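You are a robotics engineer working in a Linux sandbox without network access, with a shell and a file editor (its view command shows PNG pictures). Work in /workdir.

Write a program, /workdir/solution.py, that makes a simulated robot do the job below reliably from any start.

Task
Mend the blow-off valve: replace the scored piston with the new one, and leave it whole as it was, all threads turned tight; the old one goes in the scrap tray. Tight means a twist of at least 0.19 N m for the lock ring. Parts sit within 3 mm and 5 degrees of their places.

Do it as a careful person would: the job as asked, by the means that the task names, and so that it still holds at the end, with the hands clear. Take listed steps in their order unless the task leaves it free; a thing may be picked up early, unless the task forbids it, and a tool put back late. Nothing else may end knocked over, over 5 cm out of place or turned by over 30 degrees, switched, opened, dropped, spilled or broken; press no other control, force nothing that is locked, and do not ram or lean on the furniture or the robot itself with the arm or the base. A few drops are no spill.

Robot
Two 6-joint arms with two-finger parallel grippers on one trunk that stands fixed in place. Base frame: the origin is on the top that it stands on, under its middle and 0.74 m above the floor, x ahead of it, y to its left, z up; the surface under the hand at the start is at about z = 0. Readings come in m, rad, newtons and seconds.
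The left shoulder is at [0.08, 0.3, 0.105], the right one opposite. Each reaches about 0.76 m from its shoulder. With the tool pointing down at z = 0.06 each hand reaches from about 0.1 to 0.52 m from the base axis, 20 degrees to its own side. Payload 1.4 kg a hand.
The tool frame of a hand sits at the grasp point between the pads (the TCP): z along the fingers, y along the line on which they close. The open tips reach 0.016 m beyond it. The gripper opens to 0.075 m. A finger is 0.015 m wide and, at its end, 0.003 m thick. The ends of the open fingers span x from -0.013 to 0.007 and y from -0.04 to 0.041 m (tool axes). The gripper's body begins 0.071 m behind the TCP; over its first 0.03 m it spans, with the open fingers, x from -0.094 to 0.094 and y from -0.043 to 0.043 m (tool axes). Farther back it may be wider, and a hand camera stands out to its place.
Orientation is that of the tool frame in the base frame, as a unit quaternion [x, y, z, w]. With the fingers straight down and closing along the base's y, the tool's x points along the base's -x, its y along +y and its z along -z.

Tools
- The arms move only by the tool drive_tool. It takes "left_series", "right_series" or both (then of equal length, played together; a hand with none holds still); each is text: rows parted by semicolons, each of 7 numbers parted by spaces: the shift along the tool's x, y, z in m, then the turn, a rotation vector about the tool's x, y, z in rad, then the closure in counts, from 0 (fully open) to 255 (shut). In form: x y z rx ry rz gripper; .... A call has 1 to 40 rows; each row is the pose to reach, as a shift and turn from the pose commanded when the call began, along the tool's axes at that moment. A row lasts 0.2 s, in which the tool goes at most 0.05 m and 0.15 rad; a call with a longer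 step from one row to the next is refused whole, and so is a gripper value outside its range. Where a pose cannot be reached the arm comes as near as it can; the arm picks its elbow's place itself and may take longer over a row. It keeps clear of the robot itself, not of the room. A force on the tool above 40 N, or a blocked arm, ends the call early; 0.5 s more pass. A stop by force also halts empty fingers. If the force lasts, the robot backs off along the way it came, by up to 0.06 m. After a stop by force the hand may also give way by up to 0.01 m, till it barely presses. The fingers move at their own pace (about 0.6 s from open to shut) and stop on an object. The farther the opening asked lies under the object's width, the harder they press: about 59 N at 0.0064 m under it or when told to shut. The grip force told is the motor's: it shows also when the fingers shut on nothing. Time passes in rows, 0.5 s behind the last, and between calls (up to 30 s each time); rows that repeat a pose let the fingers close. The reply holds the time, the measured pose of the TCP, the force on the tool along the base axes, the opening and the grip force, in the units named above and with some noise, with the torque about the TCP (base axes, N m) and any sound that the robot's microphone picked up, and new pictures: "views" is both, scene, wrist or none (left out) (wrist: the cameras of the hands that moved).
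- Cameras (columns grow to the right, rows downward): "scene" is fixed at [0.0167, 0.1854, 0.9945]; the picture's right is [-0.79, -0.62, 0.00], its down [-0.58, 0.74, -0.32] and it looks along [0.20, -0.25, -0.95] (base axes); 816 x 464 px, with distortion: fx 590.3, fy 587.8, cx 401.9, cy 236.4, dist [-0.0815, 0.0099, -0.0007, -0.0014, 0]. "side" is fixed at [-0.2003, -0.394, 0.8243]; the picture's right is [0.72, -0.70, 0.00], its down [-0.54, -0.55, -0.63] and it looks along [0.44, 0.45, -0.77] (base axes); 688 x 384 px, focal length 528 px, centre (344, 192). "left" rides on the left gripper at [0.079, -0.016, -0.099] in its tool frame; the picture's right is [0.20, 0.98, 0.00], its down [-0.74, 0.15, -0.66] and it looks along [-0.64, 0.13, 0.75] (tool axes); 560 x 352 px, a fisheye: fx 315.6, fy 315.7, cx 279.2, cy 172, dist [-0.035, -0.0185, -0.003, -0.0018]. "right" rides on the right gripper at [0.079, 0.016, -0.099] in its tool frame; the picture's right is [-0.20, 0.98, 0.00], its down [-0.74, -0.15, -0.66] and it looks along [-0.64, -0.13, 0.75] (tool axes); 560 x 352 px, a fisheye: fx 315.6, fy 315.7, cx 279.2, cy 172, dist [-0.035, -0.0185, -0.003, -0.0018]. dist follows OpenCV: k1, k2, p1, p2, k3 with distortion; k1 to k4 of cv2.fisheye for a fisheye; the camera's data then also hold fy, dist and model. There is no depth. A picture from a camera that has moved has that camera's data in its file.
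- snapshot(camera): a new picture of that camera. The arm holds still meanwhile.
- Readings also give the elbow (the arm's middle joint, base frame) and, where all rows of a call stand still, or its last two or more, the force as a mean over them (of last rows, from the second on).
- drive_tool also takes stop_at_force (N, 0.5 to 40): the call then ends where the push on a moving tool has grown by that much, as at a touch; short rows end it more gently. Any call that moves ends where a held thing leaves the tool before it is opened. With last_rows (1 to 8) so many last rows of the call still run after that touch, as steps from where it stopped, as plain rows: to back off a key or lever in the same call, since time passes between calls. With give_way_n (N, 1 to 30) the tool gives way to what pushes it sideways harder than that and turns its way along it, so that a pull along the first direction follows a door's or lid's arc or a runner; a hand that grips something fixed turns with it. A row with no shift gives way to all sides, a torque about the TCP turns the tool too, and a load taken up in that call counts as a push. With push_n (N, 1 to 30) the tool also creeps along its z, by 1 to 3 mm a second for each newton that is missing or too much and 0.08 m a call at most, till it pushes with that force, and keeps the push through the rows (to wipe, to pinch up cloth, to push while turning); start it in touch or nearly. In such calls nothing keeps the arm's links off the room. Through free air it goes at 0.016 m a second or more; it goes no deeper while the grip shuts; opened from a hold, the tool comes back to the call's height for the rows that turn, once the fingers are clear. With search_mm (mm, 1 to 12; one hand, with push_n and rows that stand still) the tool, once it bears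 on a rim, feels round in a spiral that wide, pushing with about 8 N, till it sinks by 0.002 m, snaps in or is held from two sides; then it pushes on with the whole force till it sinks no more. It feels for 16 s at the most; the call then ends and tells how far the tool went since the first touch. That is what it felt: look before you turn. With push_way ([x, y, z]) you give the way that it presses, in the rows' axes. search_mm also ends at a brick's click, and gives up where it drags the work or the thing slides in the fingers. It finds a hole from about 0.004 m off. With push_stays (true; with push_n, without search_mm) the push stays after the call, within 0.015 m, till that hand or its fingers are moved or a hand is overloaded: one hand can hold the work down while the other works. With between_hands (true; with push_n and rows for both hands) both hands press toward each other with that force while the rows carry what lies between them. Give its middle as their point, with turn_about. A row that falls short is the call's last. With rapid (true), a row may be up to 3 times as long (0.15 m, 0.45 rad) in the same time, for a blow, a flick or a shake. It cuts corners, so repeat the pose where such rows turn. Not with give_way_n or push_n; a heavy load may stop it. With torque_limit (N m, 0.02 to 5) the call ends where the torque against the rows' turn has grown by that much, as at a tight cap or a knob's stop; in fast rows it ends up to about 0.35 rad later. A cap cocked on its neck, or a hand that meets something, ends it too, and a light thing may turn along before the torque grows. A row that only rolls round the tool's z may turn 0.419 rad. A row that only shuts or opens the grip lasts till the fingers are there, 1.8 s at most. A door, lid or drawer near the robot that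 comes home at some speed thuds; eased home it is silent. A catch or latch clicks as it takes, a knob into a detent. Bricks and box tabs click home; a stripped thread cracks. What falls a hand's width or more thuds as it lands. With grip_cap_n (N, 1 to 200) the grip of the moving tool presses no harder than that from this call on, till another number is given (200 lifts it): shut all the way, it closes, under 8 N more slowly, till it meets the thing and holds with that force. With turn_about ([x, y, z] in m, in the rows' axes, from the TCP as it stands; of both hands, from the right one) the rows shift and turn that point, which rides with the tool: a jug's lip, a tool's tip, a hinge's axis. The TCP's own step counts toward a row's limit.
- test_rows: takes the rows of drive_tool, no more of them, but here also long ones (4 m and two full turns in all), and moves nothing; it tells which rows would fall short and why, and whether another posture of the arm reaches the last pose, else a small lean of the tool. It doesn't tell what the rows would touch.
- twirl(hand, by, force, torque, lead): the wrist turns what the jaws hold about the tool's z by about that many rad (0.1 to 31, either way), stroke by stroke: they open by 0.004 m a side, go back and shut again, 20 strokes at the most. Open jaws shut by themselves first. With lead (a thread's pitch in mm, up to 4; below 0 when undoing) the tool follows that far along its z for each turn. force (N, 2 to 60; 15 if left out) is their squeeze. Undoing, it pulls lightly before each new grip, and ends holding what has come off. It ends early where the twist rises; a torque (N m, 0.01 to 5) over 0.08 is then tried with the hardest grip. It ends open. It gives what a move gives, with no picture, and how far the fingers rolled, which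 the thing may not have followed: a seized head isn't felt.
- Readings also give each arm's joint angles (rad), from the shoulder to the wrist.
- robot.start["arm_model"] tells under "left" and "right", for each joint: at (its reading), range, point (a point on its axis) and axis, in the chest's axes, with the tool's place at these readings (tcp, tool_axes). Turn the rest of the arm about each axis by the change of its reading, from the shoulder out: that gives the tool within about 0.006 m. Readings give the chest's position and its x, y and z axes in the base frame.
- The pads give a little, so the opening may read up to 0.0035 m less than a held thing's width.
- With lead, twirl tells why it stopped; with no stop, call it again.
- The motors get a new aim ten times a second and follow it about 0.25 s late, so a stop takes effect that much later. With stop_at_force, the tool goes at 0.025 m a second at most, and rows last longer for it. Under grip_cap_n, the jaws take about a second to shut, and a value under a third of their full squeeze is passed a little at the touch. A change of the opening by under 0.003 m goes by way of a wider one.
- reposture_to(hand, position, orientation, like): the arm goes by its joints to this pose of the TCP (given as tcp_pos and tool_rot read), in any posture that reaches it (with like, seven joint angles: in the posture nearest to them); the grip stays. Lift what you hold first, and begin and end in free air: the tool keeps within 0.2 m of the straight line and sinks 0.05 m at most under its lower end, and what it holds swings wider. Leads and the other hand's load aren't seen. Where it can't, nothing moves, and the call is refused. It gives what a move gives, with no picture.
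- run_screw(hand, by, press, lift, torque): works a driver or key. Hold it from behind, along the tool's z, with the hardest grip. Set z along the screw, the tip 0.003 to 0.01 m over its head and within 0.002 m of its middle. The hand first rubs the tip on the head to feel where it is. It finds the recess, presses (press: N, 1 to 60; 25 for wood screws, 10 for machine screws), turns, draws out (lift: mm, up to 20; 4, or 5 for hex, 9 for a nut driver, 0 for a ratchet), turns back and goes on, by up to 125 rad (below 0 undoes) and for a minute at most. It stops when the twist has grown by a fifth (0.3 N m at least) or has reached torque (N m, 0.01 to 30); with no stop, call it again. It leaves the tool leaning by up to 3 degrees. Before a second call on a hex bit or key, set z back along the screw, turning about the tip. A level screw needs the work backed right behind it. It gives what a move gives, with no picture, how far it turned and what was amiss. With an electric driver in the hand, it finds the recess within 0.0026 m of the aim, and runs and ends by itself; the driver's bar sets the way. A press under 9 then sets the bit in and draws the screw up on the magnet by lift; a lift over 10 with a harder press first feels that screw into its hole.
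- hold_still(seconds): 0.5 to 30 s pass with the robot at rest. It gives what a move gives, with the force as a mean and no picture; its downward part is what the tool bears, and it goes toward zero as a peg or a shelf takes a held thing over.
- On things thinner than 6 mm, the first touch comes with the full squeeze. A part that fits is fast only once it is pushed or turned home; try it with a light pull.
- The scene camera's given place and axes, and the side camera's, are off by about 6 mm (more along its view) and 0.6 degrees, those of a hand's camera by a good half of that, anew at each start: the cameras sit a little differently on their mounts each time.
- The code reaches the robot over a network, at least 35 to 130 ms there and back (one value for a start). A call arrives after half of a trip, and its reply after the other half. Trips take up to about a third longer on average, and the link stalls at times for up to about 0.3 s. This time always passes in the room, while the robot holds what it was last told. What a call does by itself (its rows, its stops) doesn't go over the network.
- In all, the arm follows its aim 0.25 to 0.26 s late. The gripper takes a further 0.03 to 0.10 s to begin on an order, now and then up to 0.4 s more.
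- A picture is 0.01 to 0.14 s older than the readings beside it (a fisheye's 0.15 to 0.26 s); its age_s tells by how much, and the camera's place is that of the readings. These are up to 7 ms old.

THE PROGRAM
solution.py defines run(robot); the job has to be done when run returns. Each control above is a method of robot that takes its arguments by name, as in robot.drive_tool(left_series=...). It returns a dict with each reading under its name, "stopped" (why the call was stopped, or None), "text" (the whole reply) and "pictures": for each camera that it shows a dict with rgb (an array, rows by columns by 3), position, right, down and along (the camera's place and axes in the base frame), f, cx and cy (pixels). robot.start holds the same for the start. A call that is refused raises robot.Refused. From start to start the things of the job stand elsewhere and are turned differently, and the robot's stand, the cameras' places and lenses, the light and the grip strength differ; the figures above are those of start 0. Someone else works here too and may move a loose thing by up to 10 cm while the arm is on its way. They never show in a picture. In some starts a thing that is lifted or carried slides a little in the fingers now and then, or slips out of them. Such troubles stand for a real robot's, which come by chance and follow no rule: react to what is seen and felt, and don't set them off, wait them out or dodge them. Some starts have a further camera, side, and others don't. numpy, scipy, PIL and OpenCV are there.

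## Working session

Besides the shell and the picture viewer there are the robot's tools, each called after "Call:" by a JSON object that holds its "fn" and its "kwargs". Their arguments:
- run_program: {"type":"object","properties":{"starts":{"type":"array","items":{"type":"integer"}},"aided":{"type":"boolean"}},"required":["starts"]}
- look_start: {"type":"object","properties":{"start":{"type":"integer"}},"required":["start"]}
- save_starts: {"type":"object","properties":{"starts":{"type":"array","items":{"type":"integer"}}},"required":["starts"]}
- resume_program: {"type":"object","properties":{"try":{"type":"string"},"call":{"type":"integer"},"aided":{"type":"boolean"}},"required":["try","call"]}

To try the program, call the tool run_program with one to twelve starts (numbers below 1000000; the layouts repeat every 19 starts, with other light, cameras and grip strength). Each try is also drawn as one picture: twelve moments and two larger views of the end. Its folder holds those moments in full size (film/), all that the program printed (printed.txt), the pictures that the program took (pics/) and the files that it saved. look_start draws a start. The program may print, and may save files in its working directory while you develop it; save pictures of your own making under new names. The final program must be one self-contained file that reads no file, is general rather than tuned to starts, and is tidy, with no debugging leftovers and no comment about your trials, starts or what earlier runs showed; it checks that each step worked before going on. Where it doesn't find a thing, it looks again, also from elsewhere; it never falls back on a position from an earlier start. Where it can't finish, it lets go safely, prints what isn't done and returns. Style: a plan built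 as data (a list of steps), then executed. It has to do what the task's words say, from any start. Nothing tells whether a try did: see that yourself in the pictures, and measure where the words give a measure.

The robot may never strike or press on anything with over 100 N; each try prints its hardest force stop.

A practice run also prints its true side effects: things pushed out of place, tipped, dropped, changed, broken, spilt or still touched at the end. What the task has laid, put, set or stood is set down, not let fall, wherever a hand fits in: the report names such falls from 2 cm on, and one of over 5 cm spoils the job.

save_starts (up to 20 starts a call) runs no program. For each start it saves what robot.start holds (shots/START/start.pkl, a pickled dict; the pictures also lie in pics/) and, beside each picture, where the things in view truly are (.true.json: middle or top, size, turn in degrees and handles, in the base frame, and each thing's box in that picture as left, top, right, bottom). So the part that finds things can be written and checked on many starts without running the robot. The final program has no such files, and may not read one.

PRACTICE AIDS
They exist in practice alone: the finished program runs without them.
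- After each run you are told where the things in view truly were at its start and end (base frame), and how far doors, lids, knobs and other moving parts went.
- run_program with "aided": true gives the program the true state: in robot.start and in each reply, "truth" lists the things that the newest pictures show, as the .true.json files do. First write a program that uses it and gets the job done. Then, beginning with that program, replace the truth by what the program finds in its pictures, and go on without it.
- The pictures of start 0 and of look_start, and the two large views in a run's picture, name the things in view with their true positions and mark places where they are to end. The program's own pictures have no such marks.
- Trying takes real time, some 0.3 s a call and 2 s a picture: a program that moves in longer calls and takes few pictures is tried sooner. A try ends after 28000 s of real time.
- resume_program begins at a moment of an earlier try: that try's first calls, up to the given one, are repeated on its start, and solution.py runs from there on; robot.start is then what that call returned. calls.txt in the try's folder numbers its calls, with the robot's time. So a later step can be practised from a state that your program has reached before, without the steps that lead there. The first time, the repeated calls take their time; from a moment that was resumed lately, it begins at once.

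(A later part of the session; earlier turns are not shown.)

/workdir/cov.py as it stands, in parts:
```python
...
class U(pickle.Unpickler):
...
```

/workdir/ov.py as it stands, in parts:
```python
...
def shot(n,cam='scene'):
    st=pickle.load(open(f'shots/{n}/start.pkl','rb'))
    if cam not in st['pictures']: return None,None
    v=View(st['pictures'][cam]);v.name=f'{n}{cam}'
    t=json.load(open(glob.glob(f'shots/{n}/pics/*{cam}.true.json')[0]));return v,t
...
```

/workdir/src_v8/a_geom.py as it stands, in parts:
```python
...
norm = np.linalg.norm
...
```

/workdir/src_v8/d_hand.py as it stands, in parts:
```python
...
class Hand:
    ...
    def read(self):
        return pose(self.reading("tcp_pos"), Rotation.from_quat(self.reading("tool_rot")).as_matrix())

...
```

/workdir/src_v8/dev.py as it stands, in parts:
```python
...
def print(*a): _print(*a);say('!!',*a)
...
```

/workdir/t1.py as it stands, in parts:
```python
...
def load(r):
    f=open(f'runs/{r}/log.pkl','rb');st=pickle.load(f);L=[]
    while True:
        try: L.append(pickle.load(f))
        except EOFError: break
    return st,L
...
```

Call:
{"fn": "run_program", "kwargs": {"starts": [2015,2011,2012,2014,2020,2021,2023,2024,2025,2026], "aided": true}}

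```text
start 2015: the program ran to its end; ended at 406 s after 216 calls; force stops 0; side effects: bv ring is still touched; picture: runs/032_start2015/film.png
truly, at the start (base frame, m): new piston middle [0.161, 0.202, 0.027], turned 36.0 degrees; valve dome middle [0.165, 0.08, 0.088], turned -90.0 degrees; lock ring middle [0.165, 0.08, 0.062], turned -90.0 degrees; scrap top [0.15, -0.11, 0.004], turned -90.0 degrees; leaflet middle [0.405, 0.095, 0.133], turned -95.0 degrees; aerosol can middle [0.58, -0.48, 0.098], turned -76.0 degrees; scrap tray middle [0.15, -0.11, 0.015], turned -90.0 degrees; sealed tub middle [0.58, 0.63, 0.025], turned -104.0 degrees
truly, at the end (base frame, m): new piston middle [0.161, 0.202, 0.027], turned 36.0 degrees; valve dome middle [0.165, 0.08, 0.088], turned -90.0 degrees; lock ring middle [0.105, 0.426, 0.067], turned -16.0 degrees; scrap top [0.15, -0.11, 0.004], turned -90.0 degrees; scrap tray middle [0.15, -0.11, 0.015], turned -90.0 degrees; aerosol can middle [0.58, -0.48, 0.098], turned -76.0 degrees; leaflet middle [0.405, 0.095, 0.133], turned -95.0 degrees
lay_aside (lock ring): the fingers did not close on the lock ring
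lay_aside (lock ring): the left hand fell short
lay_aside (lock ring): the left hand fell short
lay_aside (lock ring): the left hand fell short
lay_aside (lock ring): the left hand fell short
lay_aside (lock ring): the left hand fell short
lay_aside (lock ring): the left hand fell short
lay_aside (lock ring): the left hand fell short
FAILED lay_aside lock ring 8 attempts failed

start 2011: the program ran to its end; ended at 1099 s after 628 calls; force stops 0; side effects: bv worn was dropped, not set down; picture: runs/032_start2011/film.png
truly, at the start (base frame, m): new piston middle [0.333, 0.179, 0.027], turned -119.0 degrees; valve dome middle [0.315, -0.07, 0.088], turned -90.0 degrees; lock ring middle [0.315, -0.07, 0.062], turned -90.0 degrees; scrap top [0.3, -0.26, 0.004], turned -90.0 degrees; scrap tray middle [0.3, -0.26, 0.015], turned -90.0 degrees; leaflet middle [0.56, -0.151, 0.133], turned -101.0 degrees; sealed tub middle [0.73, 0.48, 0.025], turned -104.0 degrees
truly, at the end (base frame, m): new piston middle [0.315, -0.07, 0.057], turned 11.0 degrees; piston spring middle [0.315, -0.07, 0.072], turned -23.0 degrees; spring seat middle [0.314, -0.07, 0.093], turned -54.0 degrees; valve dome middle [0.315, -0.07, 0.088], turned -11.0 degrees; lock ring middle [0.315, -0.07, 0.062], turned -35.0 degrees; scored piston middle [0.307, -0.254, 0.02], turned 180.0 degrees; scrap top [0.3, -0.263, 0.004], turned -90.0 degrees; scrap tray middle [0.3, -0.263, 0.015], turned -90.0 degrees
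lay_aside (lock ring): the fingers have shut on nothing
lay_aside (dome): the fingers have shut on nothing
scrap (scored piston): the fingers have shut on nothing
put_on (new piston): the fingers have shut on nothing
put_on (spring): the fingers have shut on nothing
put_on (spring seat): the fingers have shut on nothing
The lock ring is home, at a twist of 0.65 N m as read.

start 2012: the program ran to its end; ended at 1008 s after 542 calls; force stops 0; side effects: bv worn was dropped, not set down; picture: runs/032_start2012/film.png
truly, at the start (base frame, m): new piston middle [0.22, 0.021, 0.027], turned -80.0 degrees; valve dome middle [0.315, 0.08, 0.088], turned -90.0 degrees; lock ring middle [0.315, 0.08, 0.062], turned -90.0 degrees; scrap top [0.3, -0.11, 0.004], turned -90.0 degrees; scrap tray middle [0.3, -0.11, 0.015], turned -90.0 degrees; leaflet middle [0.58, 0.058, 0.133], turned -93.0 degrees; aerosol can middle [0.73, -0.48, 0.098], turned -76.0 degrees
truly, at the end (base frame, m): new piston middle [0.315, 0.08, 0.057], turned -44.0 degrees; valve dome middle [0.315, 0.08, 0.088], turned 12.0 degrees; lock ring middle [0.315, 0.08, 0.062], turned -111.0 degrees; scored piston middle [0.332, -0.148, 0.02], turned 0.0 degrees; scrap top [0.302, -0.118, 0.004], turned -88.0 degrees
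lay_aside (lock ring): the fingers have shut on nothing
lay_aside (dome): the fingers have shut on nothing
lay_aside (spring seat): the fingers have shut on nothing
scrap (scored piston): the fingers have shut on nothing
put_on (new piston): the fingers have shut on nothing
put_on (spring): the fingers have shut on nothing
put_on (spring): the right hand fell short
The lock ring is home, at a twist of 0.57 N m as read.

start 2014: the program ran to its end; ended at 1413 s after 780 calls; force stops 0; side effects: bv worn was dropped, not set down; picture: runs/032_start2014/film.png
truly, at the start (base frame, m): new piston middle [0.289, 0.124, 0.027], turned 101.0 degrees; valve dome middle [0.215, -0.02, 0.088], turned -90.0 degrees; lock ring middle [0.215, -0.02, 0.062], turned -90.0 degrees; scrap top [0.2, -0.21, 0.004], turned -90.0 degrees; scrap tray middle [0.2, -0.21, 0.015], turned -90.0 degrees; leaflet middle [0.487, -0.004, 0.133], turned -99.0 degrees; sealed tub middle [0.63, 0.53, 0.025], turned -104.0 degrees; aerosol can middle [0.63, -0.58, 0.098], turned -76.0 degrees
truly, at the end (base frame, m): new piston middle [0.215, -0.02, 0.057], turned -58.0 degrees; piston spring middle [0.215, -0.02, 0.072], turned 128.0 degrees; spring seat middle [0.214, -0.021, 0.093], turned -67.0 degrees; valve dome middle [0.215, -0.02, 0.088], turned -108.0 degrees; lock ring middle [0.215, -0.02, 0.062], turned -41.0 degrees; scored piston middle [0.216, -0.226, 0.02], turned -169.0 degrees; scrap top [0.2, -0.209, 0.004], turned -90.0 degrees; scrap tray middle [0.2, -0.209, 0.015], turned -90.0 degrees
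lay_aside (lock ring): the fingers have shut on nothing
lay_aside (dome): the fingers have shut on nothing
lay_aside (dome): stopped in row 27 (right hand): the held thing left the tool; the commanded pose is now the measured one
lay_aside (dome): the fingers did not close on the dome
lay_aside (dome): the dome is not where it should be
lay_aside (dome): stopped in row 33 (right hand): the held thing left the tool; the commanded pose is now the measured one
lay_aside (spring): the fingers have shut on nothing
scrap (scored piston): the fingers have shut on nothing
put_on (new piston): the fingers have shut on nothing
put_on (new piston): stopped in row 8 (right hand): the held thing left the tool; the commanded pose is now the measured one
put_on (spring seat): the fingers have shut on nothing
The lock ring is home, at a twist of 0.93 N m as read.

start 2020: the program ran to its end; ended at 1155 s after 711 calls; force stops 0; side effects: none; picture: runs/032_start2020/film.png
truly, at the start (base frame, m): new piston middle [0.149, 0.136, 0.027], turned -44.0 degrees; valve dome middle [0.215, 0.03, 0.088], turned -90.0 degrees; lock ring middle [0.215, 0.03, 0.062], turned -90.0 degrees; scrap top [0.2, -0.16, 0.004], turned -90.0 degrees; scrap tray middle [0.2, -0.16, 0.015], turned -90.0 degrees; leaflet middle [0.494, 0.047, 0.133], turned -91.0 degrees; aerosol can middle [0.63, -0.53, 0.098], turned -76.0 degrees; sealed tub middle [0.63, 0.58, 0.025], turned -104.0 degrees
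truly, at the end (base frame, m): new piston middle [0.215, 0.03, 0.057], turned -41.0 degrees; valve dome middle [0.215, 0.03, 0.088], turned -104.0 degrees; lock ring middle [0.215, 0.03, 0.062], turned 175.0 degrees; scored piston middle [0.205, -0.16, 0.031], turned -130.0 degrees; scrap top [0.2, -0.16, 0.004], turned -90.0 degrees; scrap tray middle [0.2, -0.16, 0.015], turned -90.0 degrees
lay_aside (lock ring): the fingers have shut on nothing
scrap (scored piston): the scrap tray is not where it should be
put_on (new piston): the fingers have shut on nothing
put_on (spring): the fingers have shut on nothing
put_on (spring seat): the fingers have shut on nothing
put_on (dome): the fingers have shut on nothing
The lock ring is home, at a twist of 0.78 N m as read.

start 2021: the program ran to its end; ended at 499 s after 178 calls; force stops 0; side effects: none; picture: runs/032_start2021/film.png
truly, at the start (base frame, m): new piston middle [0.408, 0.214, 0.027], turned -144.0 degrees; valve dome middle [0.315, 0.13, 0.088], turned -90.0 degrees; lock ring middle [0.315, 0.13, 0.062], turned -90.0 degrees; scrap top [0.3, -0.06, 0.004], turned -90.0 degrees; leaflet middle [0.585, 0.181, 0.133], turned -94.0 degrees; scrap tray middle [0.3, -0.06, 0.015], turned -90.0 degrees; aerosol can middle [0.73, -0.43, 0.098], turned -76.0 degrees
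truly, at the end (base frame, m): new piston middle [0.408, 0.214, 0.027], turned -144.0 degrees; piston spring middle [0.315, 0.13, 0.072], turned -90.0 degrees; spring seat middle [0.314, 0.13, 0.093], turned -90.0 degrees; valve dome middle [0.111, 0.332, 0.02], turned 157.0 degrees; lock ring middle [0.161, 0.08, 0.01], turned -48.0 degrees; scored piston middle [0.315, 0.13, 0.057], turned -90.0 degrees; scrap top [0.3, -0.06, 0.004], turned -90.0 degrees; scrap tray middle [0.3, -0.06, 0.015], turned -90.0 degrees; leaflet middle [0.585, 0.181, 0.133], turned -94.0 degrees
lay_aside (lock ring): the fingers have shut on nothing
lay_aside (dome): the fingers have shut on nothing
lay_aside (dome): the right hand fell short
lay_aside (dome): the right hand fell short
lay_aside (dome): the right hand fell short
lay_aside (dome): the right hand fell short
lay_aside (dome): the right hand fell short
lay_aside (dome): the right hand fell short
lay_aside (dome): the right hand fell short
FAILED lay_aside dome 8 attempts failed

start 2023: the program ran to its end; ended at 1319 s after 823 calls; force stops 0; side effects: bv worn was dropped, not set down; picture: runs/032_start2023/film.png
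truly, at the start (base frame, m): new piston middle [0.328, 0.117, 0.027], turned -143.0 degrees; valve dome middle [0.315, -0.07, 0.088], turned -90.0 degrees; lock ring middle [0.315, -0.07, 0.062], turned -90.0 degrees; scrap top [0.3, -0.26, 0.004], turned -90.0 degrees; scrap tray middle [0.3, -0.26, 0.015], turned -90.0 degrees; leaflet middle [0.541, -0.071, 0.133], turned -86.0 degrees; sealed tub middle [0.73, 0.48, 0.025], turned -104.0 degrees
truly, at the end (base frame, m): new piston middle [0.315, -0.07, 0.057], turned 132.0 degrees; piston spring middle [0.314, -0.071, 0.072], turned 136.0 degrees; valve dome middle [0.315, -0.07, 0.088], turned 129.0 degrees; lock ring middle [0.315, -0.07, 0.062], turned 136.0 degrees; scored piston middle [0.304, -0.255, 0.031], turned -121.0 degrees; scrap top [0.3, -0.26, 0.004], turned -90.0 degrees; scrap tray middle [0.3, -0.26, 0.015], turned -90.0 degrees
scrap (scored piston): the fingers have shut on nothing
put_on (new piston): the fingers have shut on nothing
put_on (spring): the fingers have shut on nothing
put_on (spring seat): the fingers have shut on nothing
put_on (dome): the fingers have shut on nothing
screw_on (lock ring): the fingers have shut on nothing
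The lock ring is home, at a twist of 0.63 N m as read.

start 2024: the program ran to its end; ended at 1117 s after 677 calls; force stops 0; side effects: none; picture: runs/032_start2024/film.png
truly, at the start (base frame, m): new piston middle [0.14, 0.243, 0.027], turned 153.0 degrees; valve dome middle [0.315, 0.08, 0.088], turned -90.0 degrees; lock ring middle [0.315, 0.08, 0.062], turned -90.0 degrees; scrap top [0.3, -0.11, 0.004], turned -90.0 degrees; scrap tray middle [0.3, -0.11, 0.015], turned -90.0 degrees; leaflet middle [0.544, 0.092, 0.133], turned -95.0 degrees; aerosol can middle [0.73, -0.48, 0.098], turned -76.0 degrees
truly, at the end (base frame, m): new piston middle [0.315, 0.08, 0.057], turned -133.0 degrees; valve dome middle [0.315, 0.08, 0.088], turned -98.0 degrees; lock ring middle [0.315, 0.08, 0.062], turned -31.0 degrees; scored piston middle [0.304, -0.106, 0.031], turned -112.0 degrees; scrap top [0.3, -0.112, 0.004], turned -91.0 degrees
lay_aside (lock ring): the fingers have shut on nothing
lay_aside (dome): the fingers have shut on nothing
lay_aside (dome): the dome is not where it should be
lay_aside (spring): the fingers have shut on nothing
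scrap (scored piston): the fingers have shut on nothing
put_on (new piston): the fingers have shut on nothing
put_on (spring seat): the fingers have shut on nothing
The lock ring is home, at a twist of 0.73 N m as read.

start 2025: the program ran to its end; ended at 838 s after 407 calls; force stops 0; side effects: bv seat is still touched; picture: runs/032_start2025/film.png
truly, at the start (base frame, m): new piston middle [0.12, 0.151, 0.027], turned -87.0 degrees; valve dome middle [0.315, 0.08, 0.088], turned -90.0 degrees; lock ring middle [0.315, 0.08, 0.062], turned -90.0 degrees; scrap top [0.3, -0.11, 0.004], turned -90.0 degrees; leaflet middle [0.556, 0.156, 0.133], turned -94.0 degrees; scrap tray middle [0.3, -0.11, 0.015], turned -90.0 degrees; aerosol can middle [0.73, -0.48, 0.098], turned -76.0 degrees
truly, at the end (base frame, m): new piston middle [0.12, 0.151, 0.027], turned -87.0 degrees; piston spring middle [0.315, 0.08, 0.072], turned -90.0 degrees; spring seat middle [0.247, 0.196, 0.029], turned 89.0 degrees; valve dome middle [0.167, 0.007, 0.031], turned 140.0 degrees; lock ring middle [0.315, 0.245, 0.01], turned 8.0 degrees; scored piston middle [0.315, 0.08, 0.057], turned -90.0 degrees; scrap top [0.3, -0.11, 0.004], turned -90.0 degrees; leaflet middle [0.556, 0.156, 0.133], turned -94.0 degrees; scrap tray middle [0.3, -0.11, 0.015], turned -90.0 degrees
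lay_aside (lock ring): the fingers have shut on nothing
lay_aside (dome): the fingers have shut on nothing
lay_aside (dome): the dome is not where it should be
lay_aside (spring seat): the fingers have shut on nothing
lay_aside (spring seat): the spring seat will not stand where it can be picked up
lay_aside (spring seat): the spring seat will not stand where it can be picked up
FAILED lay_aside spring seat there is no room for the spring seat

start 2026: the program ran to its end; ended at 552 s after 277 calls; force stops 1, the hardest at 40 N; side effects: none; picture: runs/032_start2026/film.png
truly, at the start (base frame, m): new piston middle [0.401, 0.213, 0.027], turned 136.0 degrees; valve dome middle [0.315, 0.03, 0.088], turned -90.0 degrees; lock ring middle [0.315, 0.03, 0.062], turned -90.0 degrees; scrap top [0.3, -0.16, 0.004], turned -90.0 degrees; scrap tray middle [0.3, -0.16, 0.015], turned -90.0 degrees; leaflet middle [0.573, 0.096, 0.133], turned -85.0 degrees; aerosol can middle [0.73, -0.53, 0.098], turned -76.0 degrees; sealed tub middle [0.73, 0.58, 0.025], turned -104.0 degrees
truly, at the end (base frame, m): new piston middle [0.401, 0.213, 0.027], turned 136.0 degrees; piston spring middle [0.315, 0.03, 0.072], turned -90.0 degrees; spring seat middle [0.308, 0.067, 0.025], turned -117.0 degrees; valve dome middle [0.191, 0.154, 0.031], turned -56.0 degrees; lock ring middle [0.16, 0.035, 0.01], turned -160.0 degrees; scored piston middle [0.315, 0.03, 0.057], turned -90.0 degrees; scrap top [0.3, -0.16, 0.004], turned -90.0 degrees; scrap tray middle [0.3, -0.16, 0.015], turned -90.0 degrees; leaflet middle [0.573, 0.096, 0.133], turned -85.0 degrees
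lay_aside (dome): the fingers have shut on nothing
lay_aside (spring seat): the fingers have shut on nothing
lay_aside (spring seat): stopped in row 4 (right hand): the force on the tool passed its limit at 40 N (the readings are from after the stop); the commanded pose is now the measured one
FAILED lay_aside spring seat the spring seat is nowhere to be seen
```

```bash
cd /workdir; F(){ cut -c1-210 | awk '/stance/{n++; if(n<4) print; next} {n=0; print}' | grep -v -E 'colour|try |fit |truth' | awk '$0!=p1{print} {p1=$0}'; }; a=$(grep -n -m1 '^!!' runs/032_start2015/out.txt | cut -d: -f1); b=$(grep -n -m2 'fell short' runs/032_start2015/out.txt | tail -1| cut -d: -f1); sed -n "$((b-110)),${b}p" runs/032_start2015/out.txt | F | tail -42; echo; echo ======; b=$(grep -n -m2 '^!!.*fell short' runs/032_start2021/out.txt | tail -1| cut -d: -f1); sed -n "$((b-80)),${b}p" runs/032_start2021/out.txt | F | tail -32
```

```text
-- grip lock ring
#79 1 {'grip_cap_n': 35} t168 l [-0.   2.5 73.5] tilt [0.  0.2] roll -81 F [0.1, -0.9, 0.3] Tz 0.01 w 56.4 31.5
#80 22 t173 l [ 0.5 -6.5 71.5] tilt [ 0.7 -0.8] roll 80 F [0.2, -3.0, -2.2] Tz -0.06 w 56.4 31.9 part [ 2.3 -6.1 52.7]
#81 6 t175 l [ 0.6 -6.3 72.2] tilt [ 0.5 -0.5] roll 80 F [-2.6, 1.0, -17.4] Tz -0.02 w 56.4 31.7 part [ 2.4 -5.7 53.4]
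#82 4 t176 l [ 0.7 -6.7 71.6] tilt [ 0.6 -0.7] roll 81 F [0.6, -3.6, -2.8] Tz -0.04 w 56.4 31.5 part [ 2.5 -6.2 52.8]
-- release
#83 1 t177 l [-1.8 -1.6 73.6] tilt [ 0.4 -0.2] roll 80 F [-1.1, 1.4, -0.7] Tz 0.05 w 75.0 0.1
#84 23 t182 l [ 1.3  1.1 76.4] tilt [0.2 0. ] roll -81 F [0.6, -0.3, 0.1] Tz 0.05 w 75.0 0.1
#85 6 t184 l [ 0.8  0.7 74.2] tilt [-0.1 -0. ] roll -81 F [-0.9, -0.3, -0.1] Tz -0.02 w 75.0 0.1
-- grip lock ring
#87 1 {'grip_cap_n': 35} t186 l [ 0.   2.2 74.7] tilt [-0.   0.3] roll -80 F [-0.4, -3.2, 1.6] Tz 0.03 w 56.8 31.6
#88 22 t191 l [ 0.3 -6.2 72.9] tilt [ 0.3 -0.8] roll 80 F [0.0, -2.6, -1.7] Tz -0.08 w 56.6 31.6 part [ 1.9 -5.8 53.5]
#89 6 t193 l [ 0.7 -6.2 73.7] tilt [ 0.4 -0.6] roll 81 F [-3.7, 1.4, -16.1] Tz -0.01 w 56.6 31.4 part [ 2.3 -5.8 54.3]
#90 4 t194 l [ 0.6 -6.5 73. ] tilt [ 0.5 -0.8] roll 81 F [0.8, -3.7, -1.9] Tz -0.01 w 56.6 30.8 part [ 2.2 -6.1 53.7]
-- release
#91 1 t195 l [-1.4 -1.9 75.1] tilt [ 0.3 -0.2] roll 81 F [-1.1, 0.9, -1.4] Tz -0.01 w 74.7 0.0
#92 23 t200 l [ 1.9  0.1 77. ] tilt [0.2 0.1] roll -80 F [1.4, -1.9, 0.7] Tz 0.0 w 74.7 0.0
#93 6 t202 l [ 1.1  1.4 74.8] tilt [-0.1 -0.1] roll -81 F [-0.9, -0.2, 0.0] Tz -0.04 w 74.7 0.0
-- grip lock ring
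#95 1 {'grip_cap_n': 35} t204 l [ 0.2  2.8 74.7] tilt [-0.1  0.2] roll -81 F [0.1, 0.6, 0.4] Tz -0.06 w 56.8 32.6
#96 22 t209 l [-0.3 -5.4 76.9] tilt [ 0.4 -0.7] roll 81 F [1.4, -2.8, 0.0] Tz -0.05 w 56.8 32.0 part [ 1.7 -4.8 58.2]
#97 6 t211 l [-1.8 -2.4 89.6] tilt [ 0.1 -0.2] roll 81 F [1.1, 0.2, -1.8] Tz -0.01 w 56.8 32.3 part [ 0.2 -1.6 70.9]
      hold [-2.1  0.  18.7] lean -0.1
#99 13 t214 l [ -1.1   0.6 150. ] tilt [-0.1  0. ] roll 80 F [-4.5, 3.9, -5.2] Tz 0.14 w 56.4 29.2 part [  0.8   1.5 131.3]
      hold [-5.7  0.1 19.5] lean -0.9
      stance l [245. 335.   0.] r 188 score 1.00 roll 0.0 lean 0.00
      stance l [245. 335.   0.] r 188 score 1.00 roll 0.0 lean -0.02
-- set_down
      stance l [245. 335.   0.] r 188 score 1.00 roll 0.0 lean -0.02
#101 22 t220 l [ 55.6 218.1  58.9] tilt [-0.6 -0.1] roll -0 F [0.6, -0.4, 0.5] Tz -0.01 w 56.2 28.9 part [ 61.  219.2  39.4]
      hold [-5.6  0.1 23.6] lean -0.4
   # 103 drive_tool TEXT ["left hand out of reach, approached as far as the arm can: row 4 (row 4: the arm would meet the robot's body; short by 0.004 m and 0.0 rad)"]
!! lay_aside (lock ring): the left hand fell short
-- recover lock ring
-- free_hand
#104 12 t224 l [ 56.7 218.  152.6] tilt [-0.6 -0.2] roll 0 F [-2.2, 0.1, -4.1] Tz 0.03 w 56.2 28.8 part [ 61.9 219.  128.9]
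      stance l [245. 380.   0.] r 202 score 1.00 roll 0.0 lean 0.00
      stance l [245. 380.   0.] r 202 score 1.00 roll 0.0 lean -0.01
-- set_down
      stance l [245. 380.   0.] r 202 score 1.00 roll 0.0 lean -0.01
   # 105 drive_tool TEXT ["left hand out of reach, approached as far as the arm can: row 8 (row 8: the arm would meet the robot's body; short by 0.004 m and 0.0 rad)"]
!! lay_aside (lock ring): the left hand fell short

======
      stance r [120.6 314.4  -0.6] r 617 score -2.20 roll -0.1 lean 0.78
      stance l [120.6 314.4  -0.6] r 62 score -1.30 roll 1.1 lean 0.00
-- pick_up dome right
-- park
-- train
#131 1 t258 r [-176.1 -635.3  154.9] tilt [ 0. -0.] roll -0 F [0.0, 0.0, 0.1] Tz -0.03 w 74.9 0.1
#132 40 t266 r [  29.6 -159.   156.1] tilt [5.5 5. ] roll 0 F [-7.0, -8.4, -6.6] Tz 0.09 w 74.9 0.1
#133 12 t269 r [-43.6 -66.9 154.9] tilt [5.  8.2] roll -0 F [-2.3, -2.1, -3.0] Tz 0.0 w 74.9 0.0
mount True [ 73.3  18.1 -94.2]
#136 15 t274 r [ 25.4 -72.1 140.2] tilt [7.4 8.9] roll 59 F [-0.3, 1.2, 0.5] Tz 0.0 w 74.9 0.0
#138 22 t280 r [-74.9  -8.  140.6] tilt [ 4.8 10.3] roll -59 F [-1.9, -3.0, -1.6] Tz 0.02 w 74.9 0.1
#140 15 t285 r [-27.6 -42.1 155. ] tilt [ 9.  14.2] roll -0 F [-2.4, -3.6, -3.1] Tz 0.0 w 74.9 0.1
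      stance r [120.6 314.4  -0.6] r 617 score -1.19 roll -0.1 lean 0.00
   # 142 drive_tool TEXT ['right hand out of reach, approached as far as the arm can: row 14 (row 14: the arm would meet the other arm; short by 0.004 m and 0.017 rad)']
!! lay_aside (dome): the right hand fell short
-- recover dome
-- free_hand
-- locate dome
-- park
#143 40 t300 r [  42.8 -512.6  151.5] tilt [ 1.3 -0.7] roll -2 F [3.4, 1.1, 3.4] Tz -0.07 w 74.9 0.0
#144 24 t305 r [-174.8 -633.9  153. ] tilt [0.1 0.1] roll -0 F [1.1, -1.4, 1.1] Tz 0.0 w 74.9 0.1
      found dome (array([121. , 314.7,  -0.8]), 'tilt 96 way -103')
-- park
      stance l [121.  314.7  -0.8] r 63 score -2.26 roll -2.0 lean -0.72
      stance r [121.  314.7  -0.8] r 618 score -2.16 roll -0.1 lean 0.78
      stance l [121.  314.7  -0.8] r 63 score -1.30 roll 1.1 lean 0.00
-- pick_up dome right
-- park
      stance r [121.  314.7  -0.8] r 618 score -1.18 roll -0.1 lean 0.00
#147 40 t320 r [110.2 -83.4 156.5] tilt [19.5 16.9] roll -5 F [1.9, 0.6, 2.8] Tz 0.06 w 74.9 0.0
   # 148 drive_tool TEXT ['right hand out of reach, approached as far as the arm can: row 21 (row 21: the arm would meet the other arm; short by 0.01 m and 0.017 rad)']
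!! lay_aside (dome): the right hand fell short
```

```bash
cd /workdir; F(){ cut -c1-200 | awk '/stance/{n++; if(n<2) print; next} {n=0; print}' | grep -v -E 'colour|try |fit |truth|^--' ; }; b=$(grep -n -m2 '^!!.*fell short' runs/032_start2015/out.txt | tail -1| cut -d: -f1); tail -n +$b runs/032_start2015/out.txt | F; grep -m1 -B14 '^!!' runs/032_start2015/out.txt | cut -c1-200; cat > q21.py <<'E'
from ov import *
import cov,re
X=[]
for d in sorted(glob.glob('runs/02[178]_*')+glob.glob('runs/032_*')):
    kept=sorted(set(int(x) for x in re.findall(r'kept (\d+)',open(d+'/out.txt').read())))
    n=int(d.split('start')[1]);tv=next(np.array(x['centre']) for x in shot(n%19)[1]['things'] if x['name']=='lock ring')
    job,step=cov.U(open(f'{d}/state_{kept[min(2,len(kept)-1)]}.pkl','rb')).load();e=(job.bench.axis-tv)[:2]*1e3;s=job.main.offsets[6:8]*1e3
    if job.trained: X.append([*e,*s])
X=np.array(X);print(len(X),'rms error',np.sqrt((X[:,:2]**2).mean(0)),'left after shift',np.sqrt(((X[:,:2]-X[:,2:])**2).mean(0)),'max',abs(X[:,:2]-X[:,2:]).max(0))
print(np.round(X[np.argsort(-norm(X[:,:2],axis=1))[:8]]))
E
python3 q21.py
```

```text
!! lay_aside (lock ring): the left hand fell short
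#106 9 t229 l [ 57.9 261.3 153.4] tilt [-0.2  0. ] roll -0 F [-1.9, 0.6, -1.5] Tz -0.03 w 56.2 28.8 part [ 63.  263.6 129.7]
      stance l [260. 290.   0.] r 200 score 1.00 roll 0.0 lean 0.00
      stance l [260. 290.   0.] r 200 score 1.00 roll 0.0 lean -0.01
#107 15 t233 l [ 70.9 172.6  63.3] tilt [-0.7 -0. ] roll 0 F [1.6, 0.1, 0.6] Tz -0.06 w 56.2 28.6 part [ 76.2 172.4  39.6]
      hold [-6.1  0.2 24.1] lean -0.7
#109 6 t235 l [ 70.9 173.2  30.6] tilt [-0.6 -0. ] roll 1 F [-2.2, 1.7, -1.0] Tz -0.03 w 56.2 28.9 part [ 76.7 173.1   6.5]
#110 8 t237 l [ 71.7 173.6  24.6] tilt [-0.2 -0.1] roll 0 F [-1.0, -0.7, 4.2] Tz 0.02 w 56.2 29.2 part [ 77.7 173.5   0.5]
#111 2 t238 l [ 71.7 173.7  24.8] tilt [-0.2 -0.1] roll 0 F [-1.1, 0.0, 2.0] Tz 0.01 w 56.2 28.9 part [ 77.7 173.6   0.7]
#112 1 t239 l [ 71.5 173.7  24.4] tilt [-0.3 -0.1] roll 0 F [-1.1, -1.4, 0.3] Tz 0.0 w 75.0 0.0
#113 10 t241 l [ 60.8 176.2 108.6] tilt [-0.2 -0. ] roll -0 F [-0.3, 0.7, -1.0] Tz 0.0 w 75.0 0.0
      found lock ring (array([262.4, 291.4,  -0.8]), 'tilt 1 way -30')
      found lock ring (array([262.4, 291.4,  -0.8]), 'tilt 1 way -30')
      stance l [262.4 291.4  -0.8] r 203 score 1.00 roll 0.0 lean 0.00
      stance l [262.4 291.4  -0.8] r 203 score 1.00 roll 0.0 lean 0.00
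#115 10 t245 l [ 64.1 176.4 110.8] tilt [-0.1 -0.1] roll 0 F [1.3, -0.9, 0.0] Tz 0.03 w 75.0 0.1
#116 1 t246 l [ 64.1 176.2 110.8] tilt [-0.1 -0.1] roll 0 F [-0.4, -0.8, 0.9] Tz 0.01 w 75.0 0.0
      found lock ring (array([262.4, 291.6,  -1.4]), 'tilt 1 way -29')
      found lock ring (array([262.4, 291.6,  -1.4]), 'tilt 1 way -29')
#118 2 t247 l [ 64.1 176.2 110.8] tilt [-0.1 -0.1] roll 0 F [1.7, -0.8, 0.5] Tz -0.01 w 75.0 0.0
#119 11 t250 l [ 76.3 175.6  41.8] tilt [-0.1  0.2] roll 0 F [-1.6, 0.3, -0.7] Tz 0.05 w 75.0 0.1
      found lock ring (array([261.3, 289.4,  -0.5]), 'tilt 1 way -29')
#121 7 t252 l [ 76.8 172.5  19. ] tilt [ 0.3 -0.2] roll 1 F [-0.6, 0.2, 0.0] Tz 0.01 w 75.0 0.1
      found lock ring (array([260.4, 288.3,   0.2]), 'tilt 1 way -33')
#123 1 {'grip_cap_n': 35} t254 l [ 76.8 172.4  19. ] tilt [ 0.3 -0.2] roll 1 F [0.8, 0.3, -0.2] Tz 0.05 w 56.2 33.0
      hold [ 0.4  0.2 18.2] lean 1.6
#125 4 t256 l [ 76.1 172.8  42.4] tilt [ 0. -0.] roll 1 F [3.3, -1.0, -0.6] Tz -0.02 w 56.2 32.7 part [ 75.7 173.1  24.2]
      stance l [215. 410.   0.] r 190 score 1.00 roll 0.0 lean 0.00
      stance l [215. 410.   0.] r 190 score 1.00 roll 0.0 lean 0.03
   # 126 drive_tool TEXT ["left hand out of reach, approached as far as the arm can: row 15 (row 15: the arm would meet the robot's body; short by 0.015 m and 0.0 rad)"]
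!! lay_aside (lock ring): the left hand fell short
#127 6 t261 l [ 31.8 294.9 147.7] tilt [1.6 0.4] roll -0 F [-0.4, -1.6, -2.6] Tz 0.03 w 56.2 33.1 part [ 31.9 295.  129.5]
      stance l [275. 410.   0.] r 242 score 1.00 roll 0.0 lean 0.00
      stance l [275. 410.   0.] r 242 score 1.00 roll 0.0 lean 0.03
#128 14 t265 l [ 93.6 293.   57.6] tilt [ 2.2 -0.2] roll -0 F [0.0, -0.3, 0.2] Tz 0.0 w 56.2 33.1 part [ 93.8 293.   39.4]
      hold [ 0.4  0.3 18.1] lean 1.6
#130 6 t267 l [ 91.6 292.5  24.5] tilt [ 2.  -0.4] roll 0 F [-1.6, -2.0, 0.0] Tz -0.03 w 56.2 32.8 part [ 91.7 292.4   6.4]
#131 8 t269 l [ 92.4 292.6  19.2] tilt [ 1.9 -0.5] roll 0 F [0.5, -0.4, 6.1] Tz -0.02 w 56.2 33.2 part [ 92.5 292.5   1.1]
#132 2 t270 l [ 92.5 292.7  19.5] tilt [ 1.9 -0.5] roll 0 F [0.1, -0.3, 2.3] Tz 0.02 w 56.2 33.0 part [ 92.6 292.6   1.4]
#133 1 t271 l [ 93.9 289.5  20.6] tilt [ 2.4 -1.6] roll 1 F [0.2, -0.6, 3.3] Tz 0.01 w 74.9 0.1
#134 10 t273 l [ 74.8 285.3 108.7] tilt [-0.1 -0.3] roll -0 F [-0.2, 0.1, -0.8] Tz -0.02 w 75.0 0.0
      found lock ring (array([274. , 412.5,  -1.7]), 'tilt 1 way -6')
      found lock ring (array([274. , 412.5,  -1.7]), 'tilt 1 way -6')
      stance l [274.  412.5  -1.7] r 242 score 1.00 roll 0.0 lean 0.00
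      stance l [274.  412.5  -1.7] r 242 score 1.00 roll 0.0 lean 0.00
#136 10 t277 l [ 77.3 288.7 107.8] tilt [-0.1 -0.3] roll 0 F [-1.0, -0.6, -1.5] Tz 0.0 w 75.0 0.0
#137 1 t278 l [ 77.4 288.7 107.8] tilt [-0.1 -0.3] roll 0 F [-0.3, -1.5, -0.8] Tz 0.04 w 75.0 0.0
      found lock ring (array([274. , 412.9,  -2.2]), 'tilt 2 way -7')
      found lock ring (array([274. , 412.9,  -2.2]), 'tilt 2 way -7')
#139 2 t280 l [ 77.4 288.7 107.9] tilt [-0.1 -0.3] roll 0 F [0.2, -1.2, -1.4] Tz 0.02 w 75.0 0.0
#140 11 t283 l [ 89.1 295.5  43.3] tilt [-0.  -0.2] roll -0 F [-0.1, -1.7, -0.6] Tz -0.01 w 75.0 0.0
      found lock ring (array([275.6, 409.9,  -0.8]), 'tilt 2 way 11')
#142 8 t285 l [ 91.9 293.5  18.8] tilt [0.4 0.2] roll 0 F [1.2, 1.3, 0.0] Tz 0.02 w 75.0 0.0
      found lock ring (array([275.9, 408.9,  -0.6]), 'tilt 2 way -4')
#144 1 {'grip_cap_n': 35} t287 l [ 91.8 292.6  18.7] tilt [0.4 0.1] roll 0 F [1.4, 0.2, 1.3] Tz 0.08 w 56.4 32.6
      hold [-0.5 -0.  19.3] lean 0.4
#146 4 t288 l [ 90.6 292.1  41.7] tilt [0.1 0.1] roll 1 F [-0.3, 0.1, -1.6] Tz 0.03 w 56.4 32.5 part [ 91.  292.4  22.4]
      stance l [275. 245.   0.] r 222 score 0.85 roll 1.5 lean 0.00
      stance l [245. 440.   0.] r 232 score 1.00 roll 0.0 lean 0.01
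#147 16 t292 l [ 60.7 323.8  58.5] tilt [0.2 0.4] roll -0 F [1.7, 0.6, -0.3] Tz 0.01 w 56.2 32.3 part [ 61.1 324.2  39.2]
      hold [-0.2  0.2 23.8] lean -0.3
#149 5 t294 l [ 62.5 325.1  32.3] tilt [-0.2 -0.1] roll 0 F [0.2, -0.6, 0.8] Tz 0.02 w 56.2 31.4 part [ 62.4 325.3   8.5]
   # 150 drive_tool TEXT ["left hand out of reach, approached as far as the arm can: row 2 (row 2: the arm would meet the robot's body; short by 0.006 m and 0.0 rad)"]
!! lay_aside (lock ring): the left hand fell short
#151 12 t298 l [ 60.3 326.5 152.4] tilt [-0.4 -0.5] roll -1 F [0.2, -0.1, -1.1] Tz -0.01 w 56.0 31.0 part [ 60.1 326.6 128.6]
      stance l [275. 245.   0.] r 222 score 0.85 roll 1.5 lean 0.00
      stance l [260. 245.   0.] r 207 score 1.00 roll 0.0 lean -0.01
#152 20 t303 l [ 74.8 129.6  64.9] tilt [-0.4 -0.2] roll 0 F [0.2, -1.5, 0.0] Tz 0.02 w 56.0 30.9 part [ 74.8 129.7  41.1]
      hold [-0.   0.1 27.4] lean -0.6
#154 5 t305 l [ 76.  129.1  34.6] tilt [-0.2 -0.3] roll 0 F [-1.0, -1.0, 1.2] Tz 0.01 w 56.0 31.0 part [ 76.  129.1   7.2]
#155 8 t307 l [ 76.7 128.3  27.7] tilt [-0.5 -0.3] roll 0 F [1.3, -0.7, 4.6] Tz -0.04 w 56.0 30.8 part [ 76.5 128.3   0.3]
#156 2 t308 l [ 76.7 128.4  27.9] tilt [-0.5 -0.3] roll 0 F [2.0, -0.2, 2.8] Tz 0.0 w 56.0 30.5 part [ 76.5 128.4   0.5]
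#157 1 t309 l [ 76.6 128.4  27.9] tilt [-0.5 -0.3] roll 0 F [2.2, -1.0, 1.9] Tz -0.02 w 75.0 0.0
#158 9 t311 l [ 60.7 133.7 109.7] tilt [-0.5  0. ] roll -0 F [-1.2, 3.4, -3.9] Tz -0.12 w 75.0 0.0
      found lock ring (array([262.3, 246.9,  -0.9]), 'tilt 1 way -42')
      found lock ring (array([262.3, 246.9,  -0.9]), 'tilt 1 way -42')
      stance l [262.3 246.9  -0.9] r 209 score 1.00 roll 0.0 lean 0.00
      stance l [262.3 246.9  -0.9] r 209 score 1.00 roll 0.0 lean 0.00
#160 10 t315 l [ 62.4 135.8 108.8] tilt [-0.2 -0.1] roll -0 F [0.1, -0.4, 0.4] Tz 0.01 w 75.0 0.0
#161 1 t316 l [ 62.3 135.8 108.8] tilt [-0.1 -0.1] roll -0 F [0.0, 0.3, 0.2] Tz -0.01 w 75.0 0.0
      found lock ring (array([262.8, 247.5,  -1.3]), 'tilt 1 way -39')
      found lock ring (array([262.8, 247.5,  -1.3]), 'tilt 1 way -39')
#163 2 t318 l [ 62.4 135.9 108.8] tilt [-0.1 -0.1] roll -0 F [0.1, -0.5, -0.5] Tz 0.04 w 75.0 0.1
#164 11 t320 l [ 77.7 131.9  43.2] tilt [-0.2  0.2] roll -0 F [-0.2, -0.1, -0.8] Tz -0.03 w 75.0 0.0
      found lock ring (array([260.5, 245. ,  -0.4]), 'tilt 1 way -29')
#166 8 t323 l [ 75.3 129.   18.4] tilt [-0.1 -0.2] roll 1 F [-1.4, 0.4, -0.8] Tz -0.03 w 75.0 0.1
      found lock ring (array([260. , 244.7,  -0.1]), 'tilt 1 way -43')
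#168 1 {'grip_cap_n': 35} t325 l [ 75.7 128.8  18.7] tilt [-0.1 -0.2] roll 1 F [-0.9, 0.4, -0.1] Tz 0.01 w 56.2 30.9
      hold [-0.7  0.3 18.8] lean 1.0
#170 4 t326 l [ 75.6 128.8  42.4] tilt [-0.4 -0. ] roll 1 F [0.0, 0.2, -1.4] Tz 0.02 w 56.2 32.1 part [ 76.3 128.9  23.7]
      stance l [185. 455.   0.] r 199 score 1.00 roll 0.0 lean 0.00
      stance l [185. 455.   0.] r 199 score 1.00 roll 0.0 lean 0.02
   # 171 drive_tool TEXT ["left hand out of reach, approached as far as the arm can: row 20 (row 20: the arm would meet the robot's body; short by 0.011 m and 0.0 rad)"]
!! lay_aside (lock ring): the left hand fell short
#172 6 t333 l [  4.2 339.3 148.5] tilt [0.8 0.5] roll 0 F [-1.3, -1.5, -1.8] Tz -0.02 w 56.2 31.8 part [  4.6 340.2 129.7]
      stance l [305. 440.   0.] r 282 score 1.00 roll 0.0 lean 0.00
      stance l [305. 440.   0.] r 282 score 1.00 roll 0.0 lean 0.02
#173 18 t337 l [122.1 323.1  58.3] tilt [1.5 0. ] roll 0 F [0.4, 0.9, -0.8] Tz -0.01 w 56.2 31.4 part [123.  323.7  39.6]
      hold [-0.8  0.3 18.8] lean 0.9
#175 6 t339 l [122.7 324.1  26. ] tilt [1.6 0. ] roll 0 F [0.4, -0.7, -0.4] Tz 0.03 w 56.2 31.4 part [123.8 324.7   7.2]
#176 8 t341 l [122.4 323.7  18.2] tilt [ 1.4 -0. ] roll 0 F [2.8, 0.9, 3.3] Tz -0.01 w 56.2 31.6 part [123.4 324.3  -0.6]
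#177 2 t342 l [122.3 323.8  18.3] tilt [ 1.4 -0. ] roll 0 F [1.5, 1.1, 1.5] Tz -0.02 w 56.2 31.2 part [123.3 324.4  -0.5]
#178 1 t343 l [122.4 323.3  18. ] tilt [ 1.3 -0.1] roll 0 F [0.1, -0.1, 0.9] Tz 0.07 w 75.0 0.1
#179 10 t346 l [106.2 315.7 109.8] tilt [ 0.1 -0.3] roll -0 F [0.0, 0.5, -1.7] Tz 0.01 w 75.0 0.1
      found lock ring (array([304.3, 443.2,  -2.7]), 'tilt 1 way -2')
      found lock ring (array([304.3, 443.2,  -2.7]), 'tilt 1 way -2')
      stance l [304.3 443.2  -2.7] r 283 score 1.00 roll 0.0 lean 0.00
      stance l [304.3 443.2  -2.7] r 283 score 1.00 roll 0.0 lean 0.00
#181 10 t350 l [109.6 319.7 108.3] tilt [ 0.2 -0.1] roll 0 F [1.4, -0.4, 0.2] Tz -0.01 w 75.0 0.0
#182 1 t350 l [109.6 319.8 108.3] tilt [ 0.2 -0.1] roll 0 F [1.4, -0.7, -0.8] Tz 0.02 w 75.0 0.0
      found lock ring (array([304.4, 443.5,  -3.5]), 'tilt 2 way -1')
      found lock ring (array([304.4, 443.5,  -3.5]), 'tilt 2 way -1')
#184 2 t353 l [109.6 319.8 108.3] tilt [ 0.2 -0.1] roll 0 F [0.6, -0.1, 1.1] Tz 0.05 w 75.0 0.1
#185 11 t356 l [119.8 325.6  41.6] tilt [-0.3  0.3] roll 0 F [-3.2, -0.8, 0.0] Tz -0.06 w 75.0 0.0
      found lock ring (array([306.3, 439.8,  -2.5]), 'tilt 2 way 0')
#187 8 t358 l [120.5 324.1  17.3] tilt [0.2 0.1] roll 1 F [0.2, -0.6, 0.8] Tz 0.01 w 75.0 0.0
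#188 6 t360 l [120.9 323.   17. ] tilt [-0.4  0.2] roll 1 F [0.2, -0.3, 1.4] Tz 0.0 w 75.0 0.1
      found lock ring (array([306.7, 439.3,  -2.4]), 'tilt 2 way -7')
#190 1 {'grip_cap_n': 35} t362 l [120.6 323.1  16.9] tilt [-0.5 -0. ] roll 1 F [-1.6, -2.8, 0.3] Tz 0.01 w 56.4 32.3
      hold [-2.4 -0.  19.4] lean -0.4
#192 4 t363 l [120.1 322.4  38.2] tilt [-0.6 -0.1] roll 1 F [-2.0, -1.6, -3.3] Tz 0.01 w 56.4 31.5 part [122.  323.6  18.8]
      stance l [80. 80.  0.] r 221 score -0.04 roll 0.6 lean 0.00
      stance l [245. 335.   0.] r 188 score 1.00 roll 0.0 lean -0.01
#193 22 t368 l [ 60.7 217.5  58.2] tilt [-0.2 -0.5] roll 0 F [1.5, -0.2, 0.6] Tz 0.01 w 56.4 32.3 part [ 63.  217.7  38.9]
      hold [-2.1  0.3 18.6] lean 1.2
   # 195 drive_tool TEXT ["left hand out of reach, approached as far as the arm can: row 4 (row 4: the arm would meet the robot's body; short by 0.003 m and 0.0 rad)"]
!! lay_aside (lock ring): the left hand fell short
#196 11 t373 l [ 60.9 219.  147.5] tilt [ 1.1 -0.7] roll 0 F [-0.5, -0.8, -1.7] Tz 0.01 w 56.4 32.2 part [ 63.2 219.5 128.9]
      stance l [80. 80.  0.] r 221 score -0.04 roll 0.6 lean 0.00
      stance l [275. 470.   0.] r 274 score 1.00 roll 0.0 lean 0.02
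#197 20 t378 l [ 89.9 353.7  57.1] tilt [1.5 0.2] roll -0 F [0.5, 0.4, 0.0] Tz 0.01 w 56.4 32.0 part [ 91.8 355.3  38.5]
      hold [-2.   0.3 18.5] lean 1.3
#199 6 t379 l [ 90.5 353.3  26.4] tilt [1.7 0.3] roll -0 F [0.0, -0.1, 0.7] Tz -0.05 w 56.4 32.2 part [ 92.4 354.9   7.9]
#200 8 t382 l [ 90.6 353.   18.7] tilt [1.9 0.4] roll -0 F [-4.0, -3.4, 0.7] Tz 0.05 w 56.4 32.0 part [ 92.6 354.6   0.3]
#201 2 t383 l [ 90.4 353.3  18.8] tilt [1.8 0.3] roll -0 F [-1.1, -0.9, 2.1] Tz -0.01 w 56.4 31.6 part [ 92.4 354.9   0.3]
#202 1 t384 l [ 91.8 352.2  19.1] tilt [2.3 0.1] roll 0 F [-1.4, -1.5, 1.1] Tz 0.03 w 74.9 0.1
#203 10 t386 l [ 77.7 342.4 108.7] tilt [ 0.1 -0.1] roll 0 F [-0.7, -1.0, -1.0] Tz 0.07 w 75.0 0.0
      found lock ring (array([271.6, 474.3,  -2.5]), 'tilt 2 way 1')
      found lock ring (array([271.6, 474.3,  -2.5]), 'tilt 2 way 1')
      stance l [271.6 474.3  -2.5] r 274 score 1.00 roll 0.0 lean 0.00
      stance l [271.6 474.3  -2.5] r 274 score 1.00 roll 0.0 lean 0.00
#205 10 t390 l [ 77.1 348.5 107.7] tilt [0.2 0.2] roll 0 F [0.0, 0.0, 0.1] Tz 0.01 w 75.0 0.1
#206 1 t391 l [ 77.2 348.5 107.7] tilt [0.2 0.2] roll 0 F [0.3, -1.1, -0.3] Tz -0.02 w 75.0 0.0
      found lock ring (array([272.3, 475.2,  -2.2]), 'tilt 1 way 7')
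      found lock ring (array([272.3, 475.2,  -2.2]), 'tilt 1 way 7')
#208 2 t393 l [ 77.2 348.5 107.7] tilt [0.2 0.2] roll 0 F [0.4, -0.6, -0.2] Tz 0.0 w 75.0 0.1
#209 11 t396 l [ 88.7 358.8  43. ] tilt [ 0.  -0.1] roll 0 F [-0.3, 0.2, -0.9] Tz 0.01 w 75.0 0.0
      found lock ring (array([275. , 472.2,  -1.8]), 'tilt 2 way 13')
#211 8 t398 l [ 90.4 355.4  17.6] tilt [0.1 0.5] roll 1 F [-0.7, -1.1, 0.8] Tz -0.02 w 75.0 0.0
      found lock ring (array([275.5, 471.2,  -2.2]), 'tilt 3 way -0')
#213 1 {'grip_cap_n': 35} t400 l [ 90.2 354.6  17.7] tilt [0.1 0.3] roll 1 F [-6.0, -2.3, -0.1] Tz -0.09 w 56.6 31.8
      hold [-1.6 -0.  19.9] lean 0.3
#215 4 t402 l [ 89.1 353.3  40. ] tilt [-0.2 -0.1] roll 1 F [2.5, 4.3, -0.5] Tz -0.06 w 56.6 31.6 part [ 90.3 354.3  20. ]
      stance l [80. 80.  0.] r 221 score -0.04 roll 0.6 lean 0.00
      stance l [155. 485.   0.] r 208 score 1.00 roll 0.0 lean 0.00
   # 216 drive_tool TEXT ["left hand out of reach, approached as far as the arm can: row 18 (row 18: the arm would meet the robot's body; short by 0.015 m and 0.0 rad)"]
!! lay_aside (lock ring): the left hand fell short
!! FAILED lay_aside lock ring 8 attempts failed
#23 12 t55 l [ 1.4 -1.1 83.4] tilt [ 0.5 -1.2] roll -80 F [-0.9, 3.2, 7.7] Tz 0.03 w 75.0 0.1
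#24 6 t57 l [ 1.7 -0.8 83.1] tilt [ 0.2 -1.1] roll -80 F [-0.2, 0.2, 13.8] Tz -0.01 w 75.0 0.0
#25 6 t58 l [ 1.1 -0.8 83.2] tilt [ 0.4 -1.5] roll -81 F [0.7, -1.5, 14.4] Tz 0.05 w 74.9 0.1
      fit valve 0.63 [-4.9  3.8 -1.2 -0.4  0.6 -0.3] at 
#27 6 t61 l [ 4.8 -4.8 84.9] tilt [ 0.9 -2.5] roll -81 F [0.1, 2.1, 12.1] Tz 0.17 w 74.9 0.1
#28 6 t62 l [ 4.4 -4.9 85.3] tilt [ 1.5 -2.9] roll -81 F [-1.2, -2.2, 15.3] Tz 0.08 w 74.9 0.2
#29 6 t64 l [ 4.3 -4.9 85.3] tilt [ 1.5 -2.9] roll -81 F [0.6, -2.4, 15.2] Tz 0.09 w 74.9 0.0
      fit valve 0.66 [-1.1 -0.5 -1.  -0.3  0.4  0.3] at 
#31 6 t66 l [ 5.  -4.7 86.4] tilt [ 1.6 -2.9] roll -81 F [0.7, -1.8, 14.7] Tz 0.08 w 74.9 0.0
#32 6 t68 l [ 5.1 -4.6 86.4] tilt [ 1.5 -2.8] roll -81 F [0.4, -2.6, 15.2] Tz 0.07 w 74.9 0.1
#33 6 t70 l [ 5.1 -4.5 86.1] tilt [ 1.4 -2.8] roll -80 F [0.6, -2.2, 15.5] Tz 0.05 w 74.9 0.2
      fit valve 0.68 [-0.8 -0.  -0.1 -0.   0.2  0. ] at 
-- grip lock ring
#35 1 {'grip_cap_n': 35} t76 l [ 1.5  3.2 86.1] tilt [ 0.9 -1.3] roll -80 F [-0.8, 0.7, 14.5] Tz 0.04 w 45.2 31.8
!! lay_aside (lock ring): the fingers did not close on the lock ring
37 rms error [6.6  7.34] left after shift [12.8   2.82] max [32.83  6.77]
[[  8. -18.   3. -19.]
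 [  8. -18.   1. -18.]
 [ -7.  16.  -4.  12.]
 [ 14.  -1. -11.  -4.]
 [ 11.  -7.   9.  -5.]
 [ -9.   9. -14.   8.]
 [ 11.  -6.  15. -10.]
 [-10.   8.  -1.  11.]]
```

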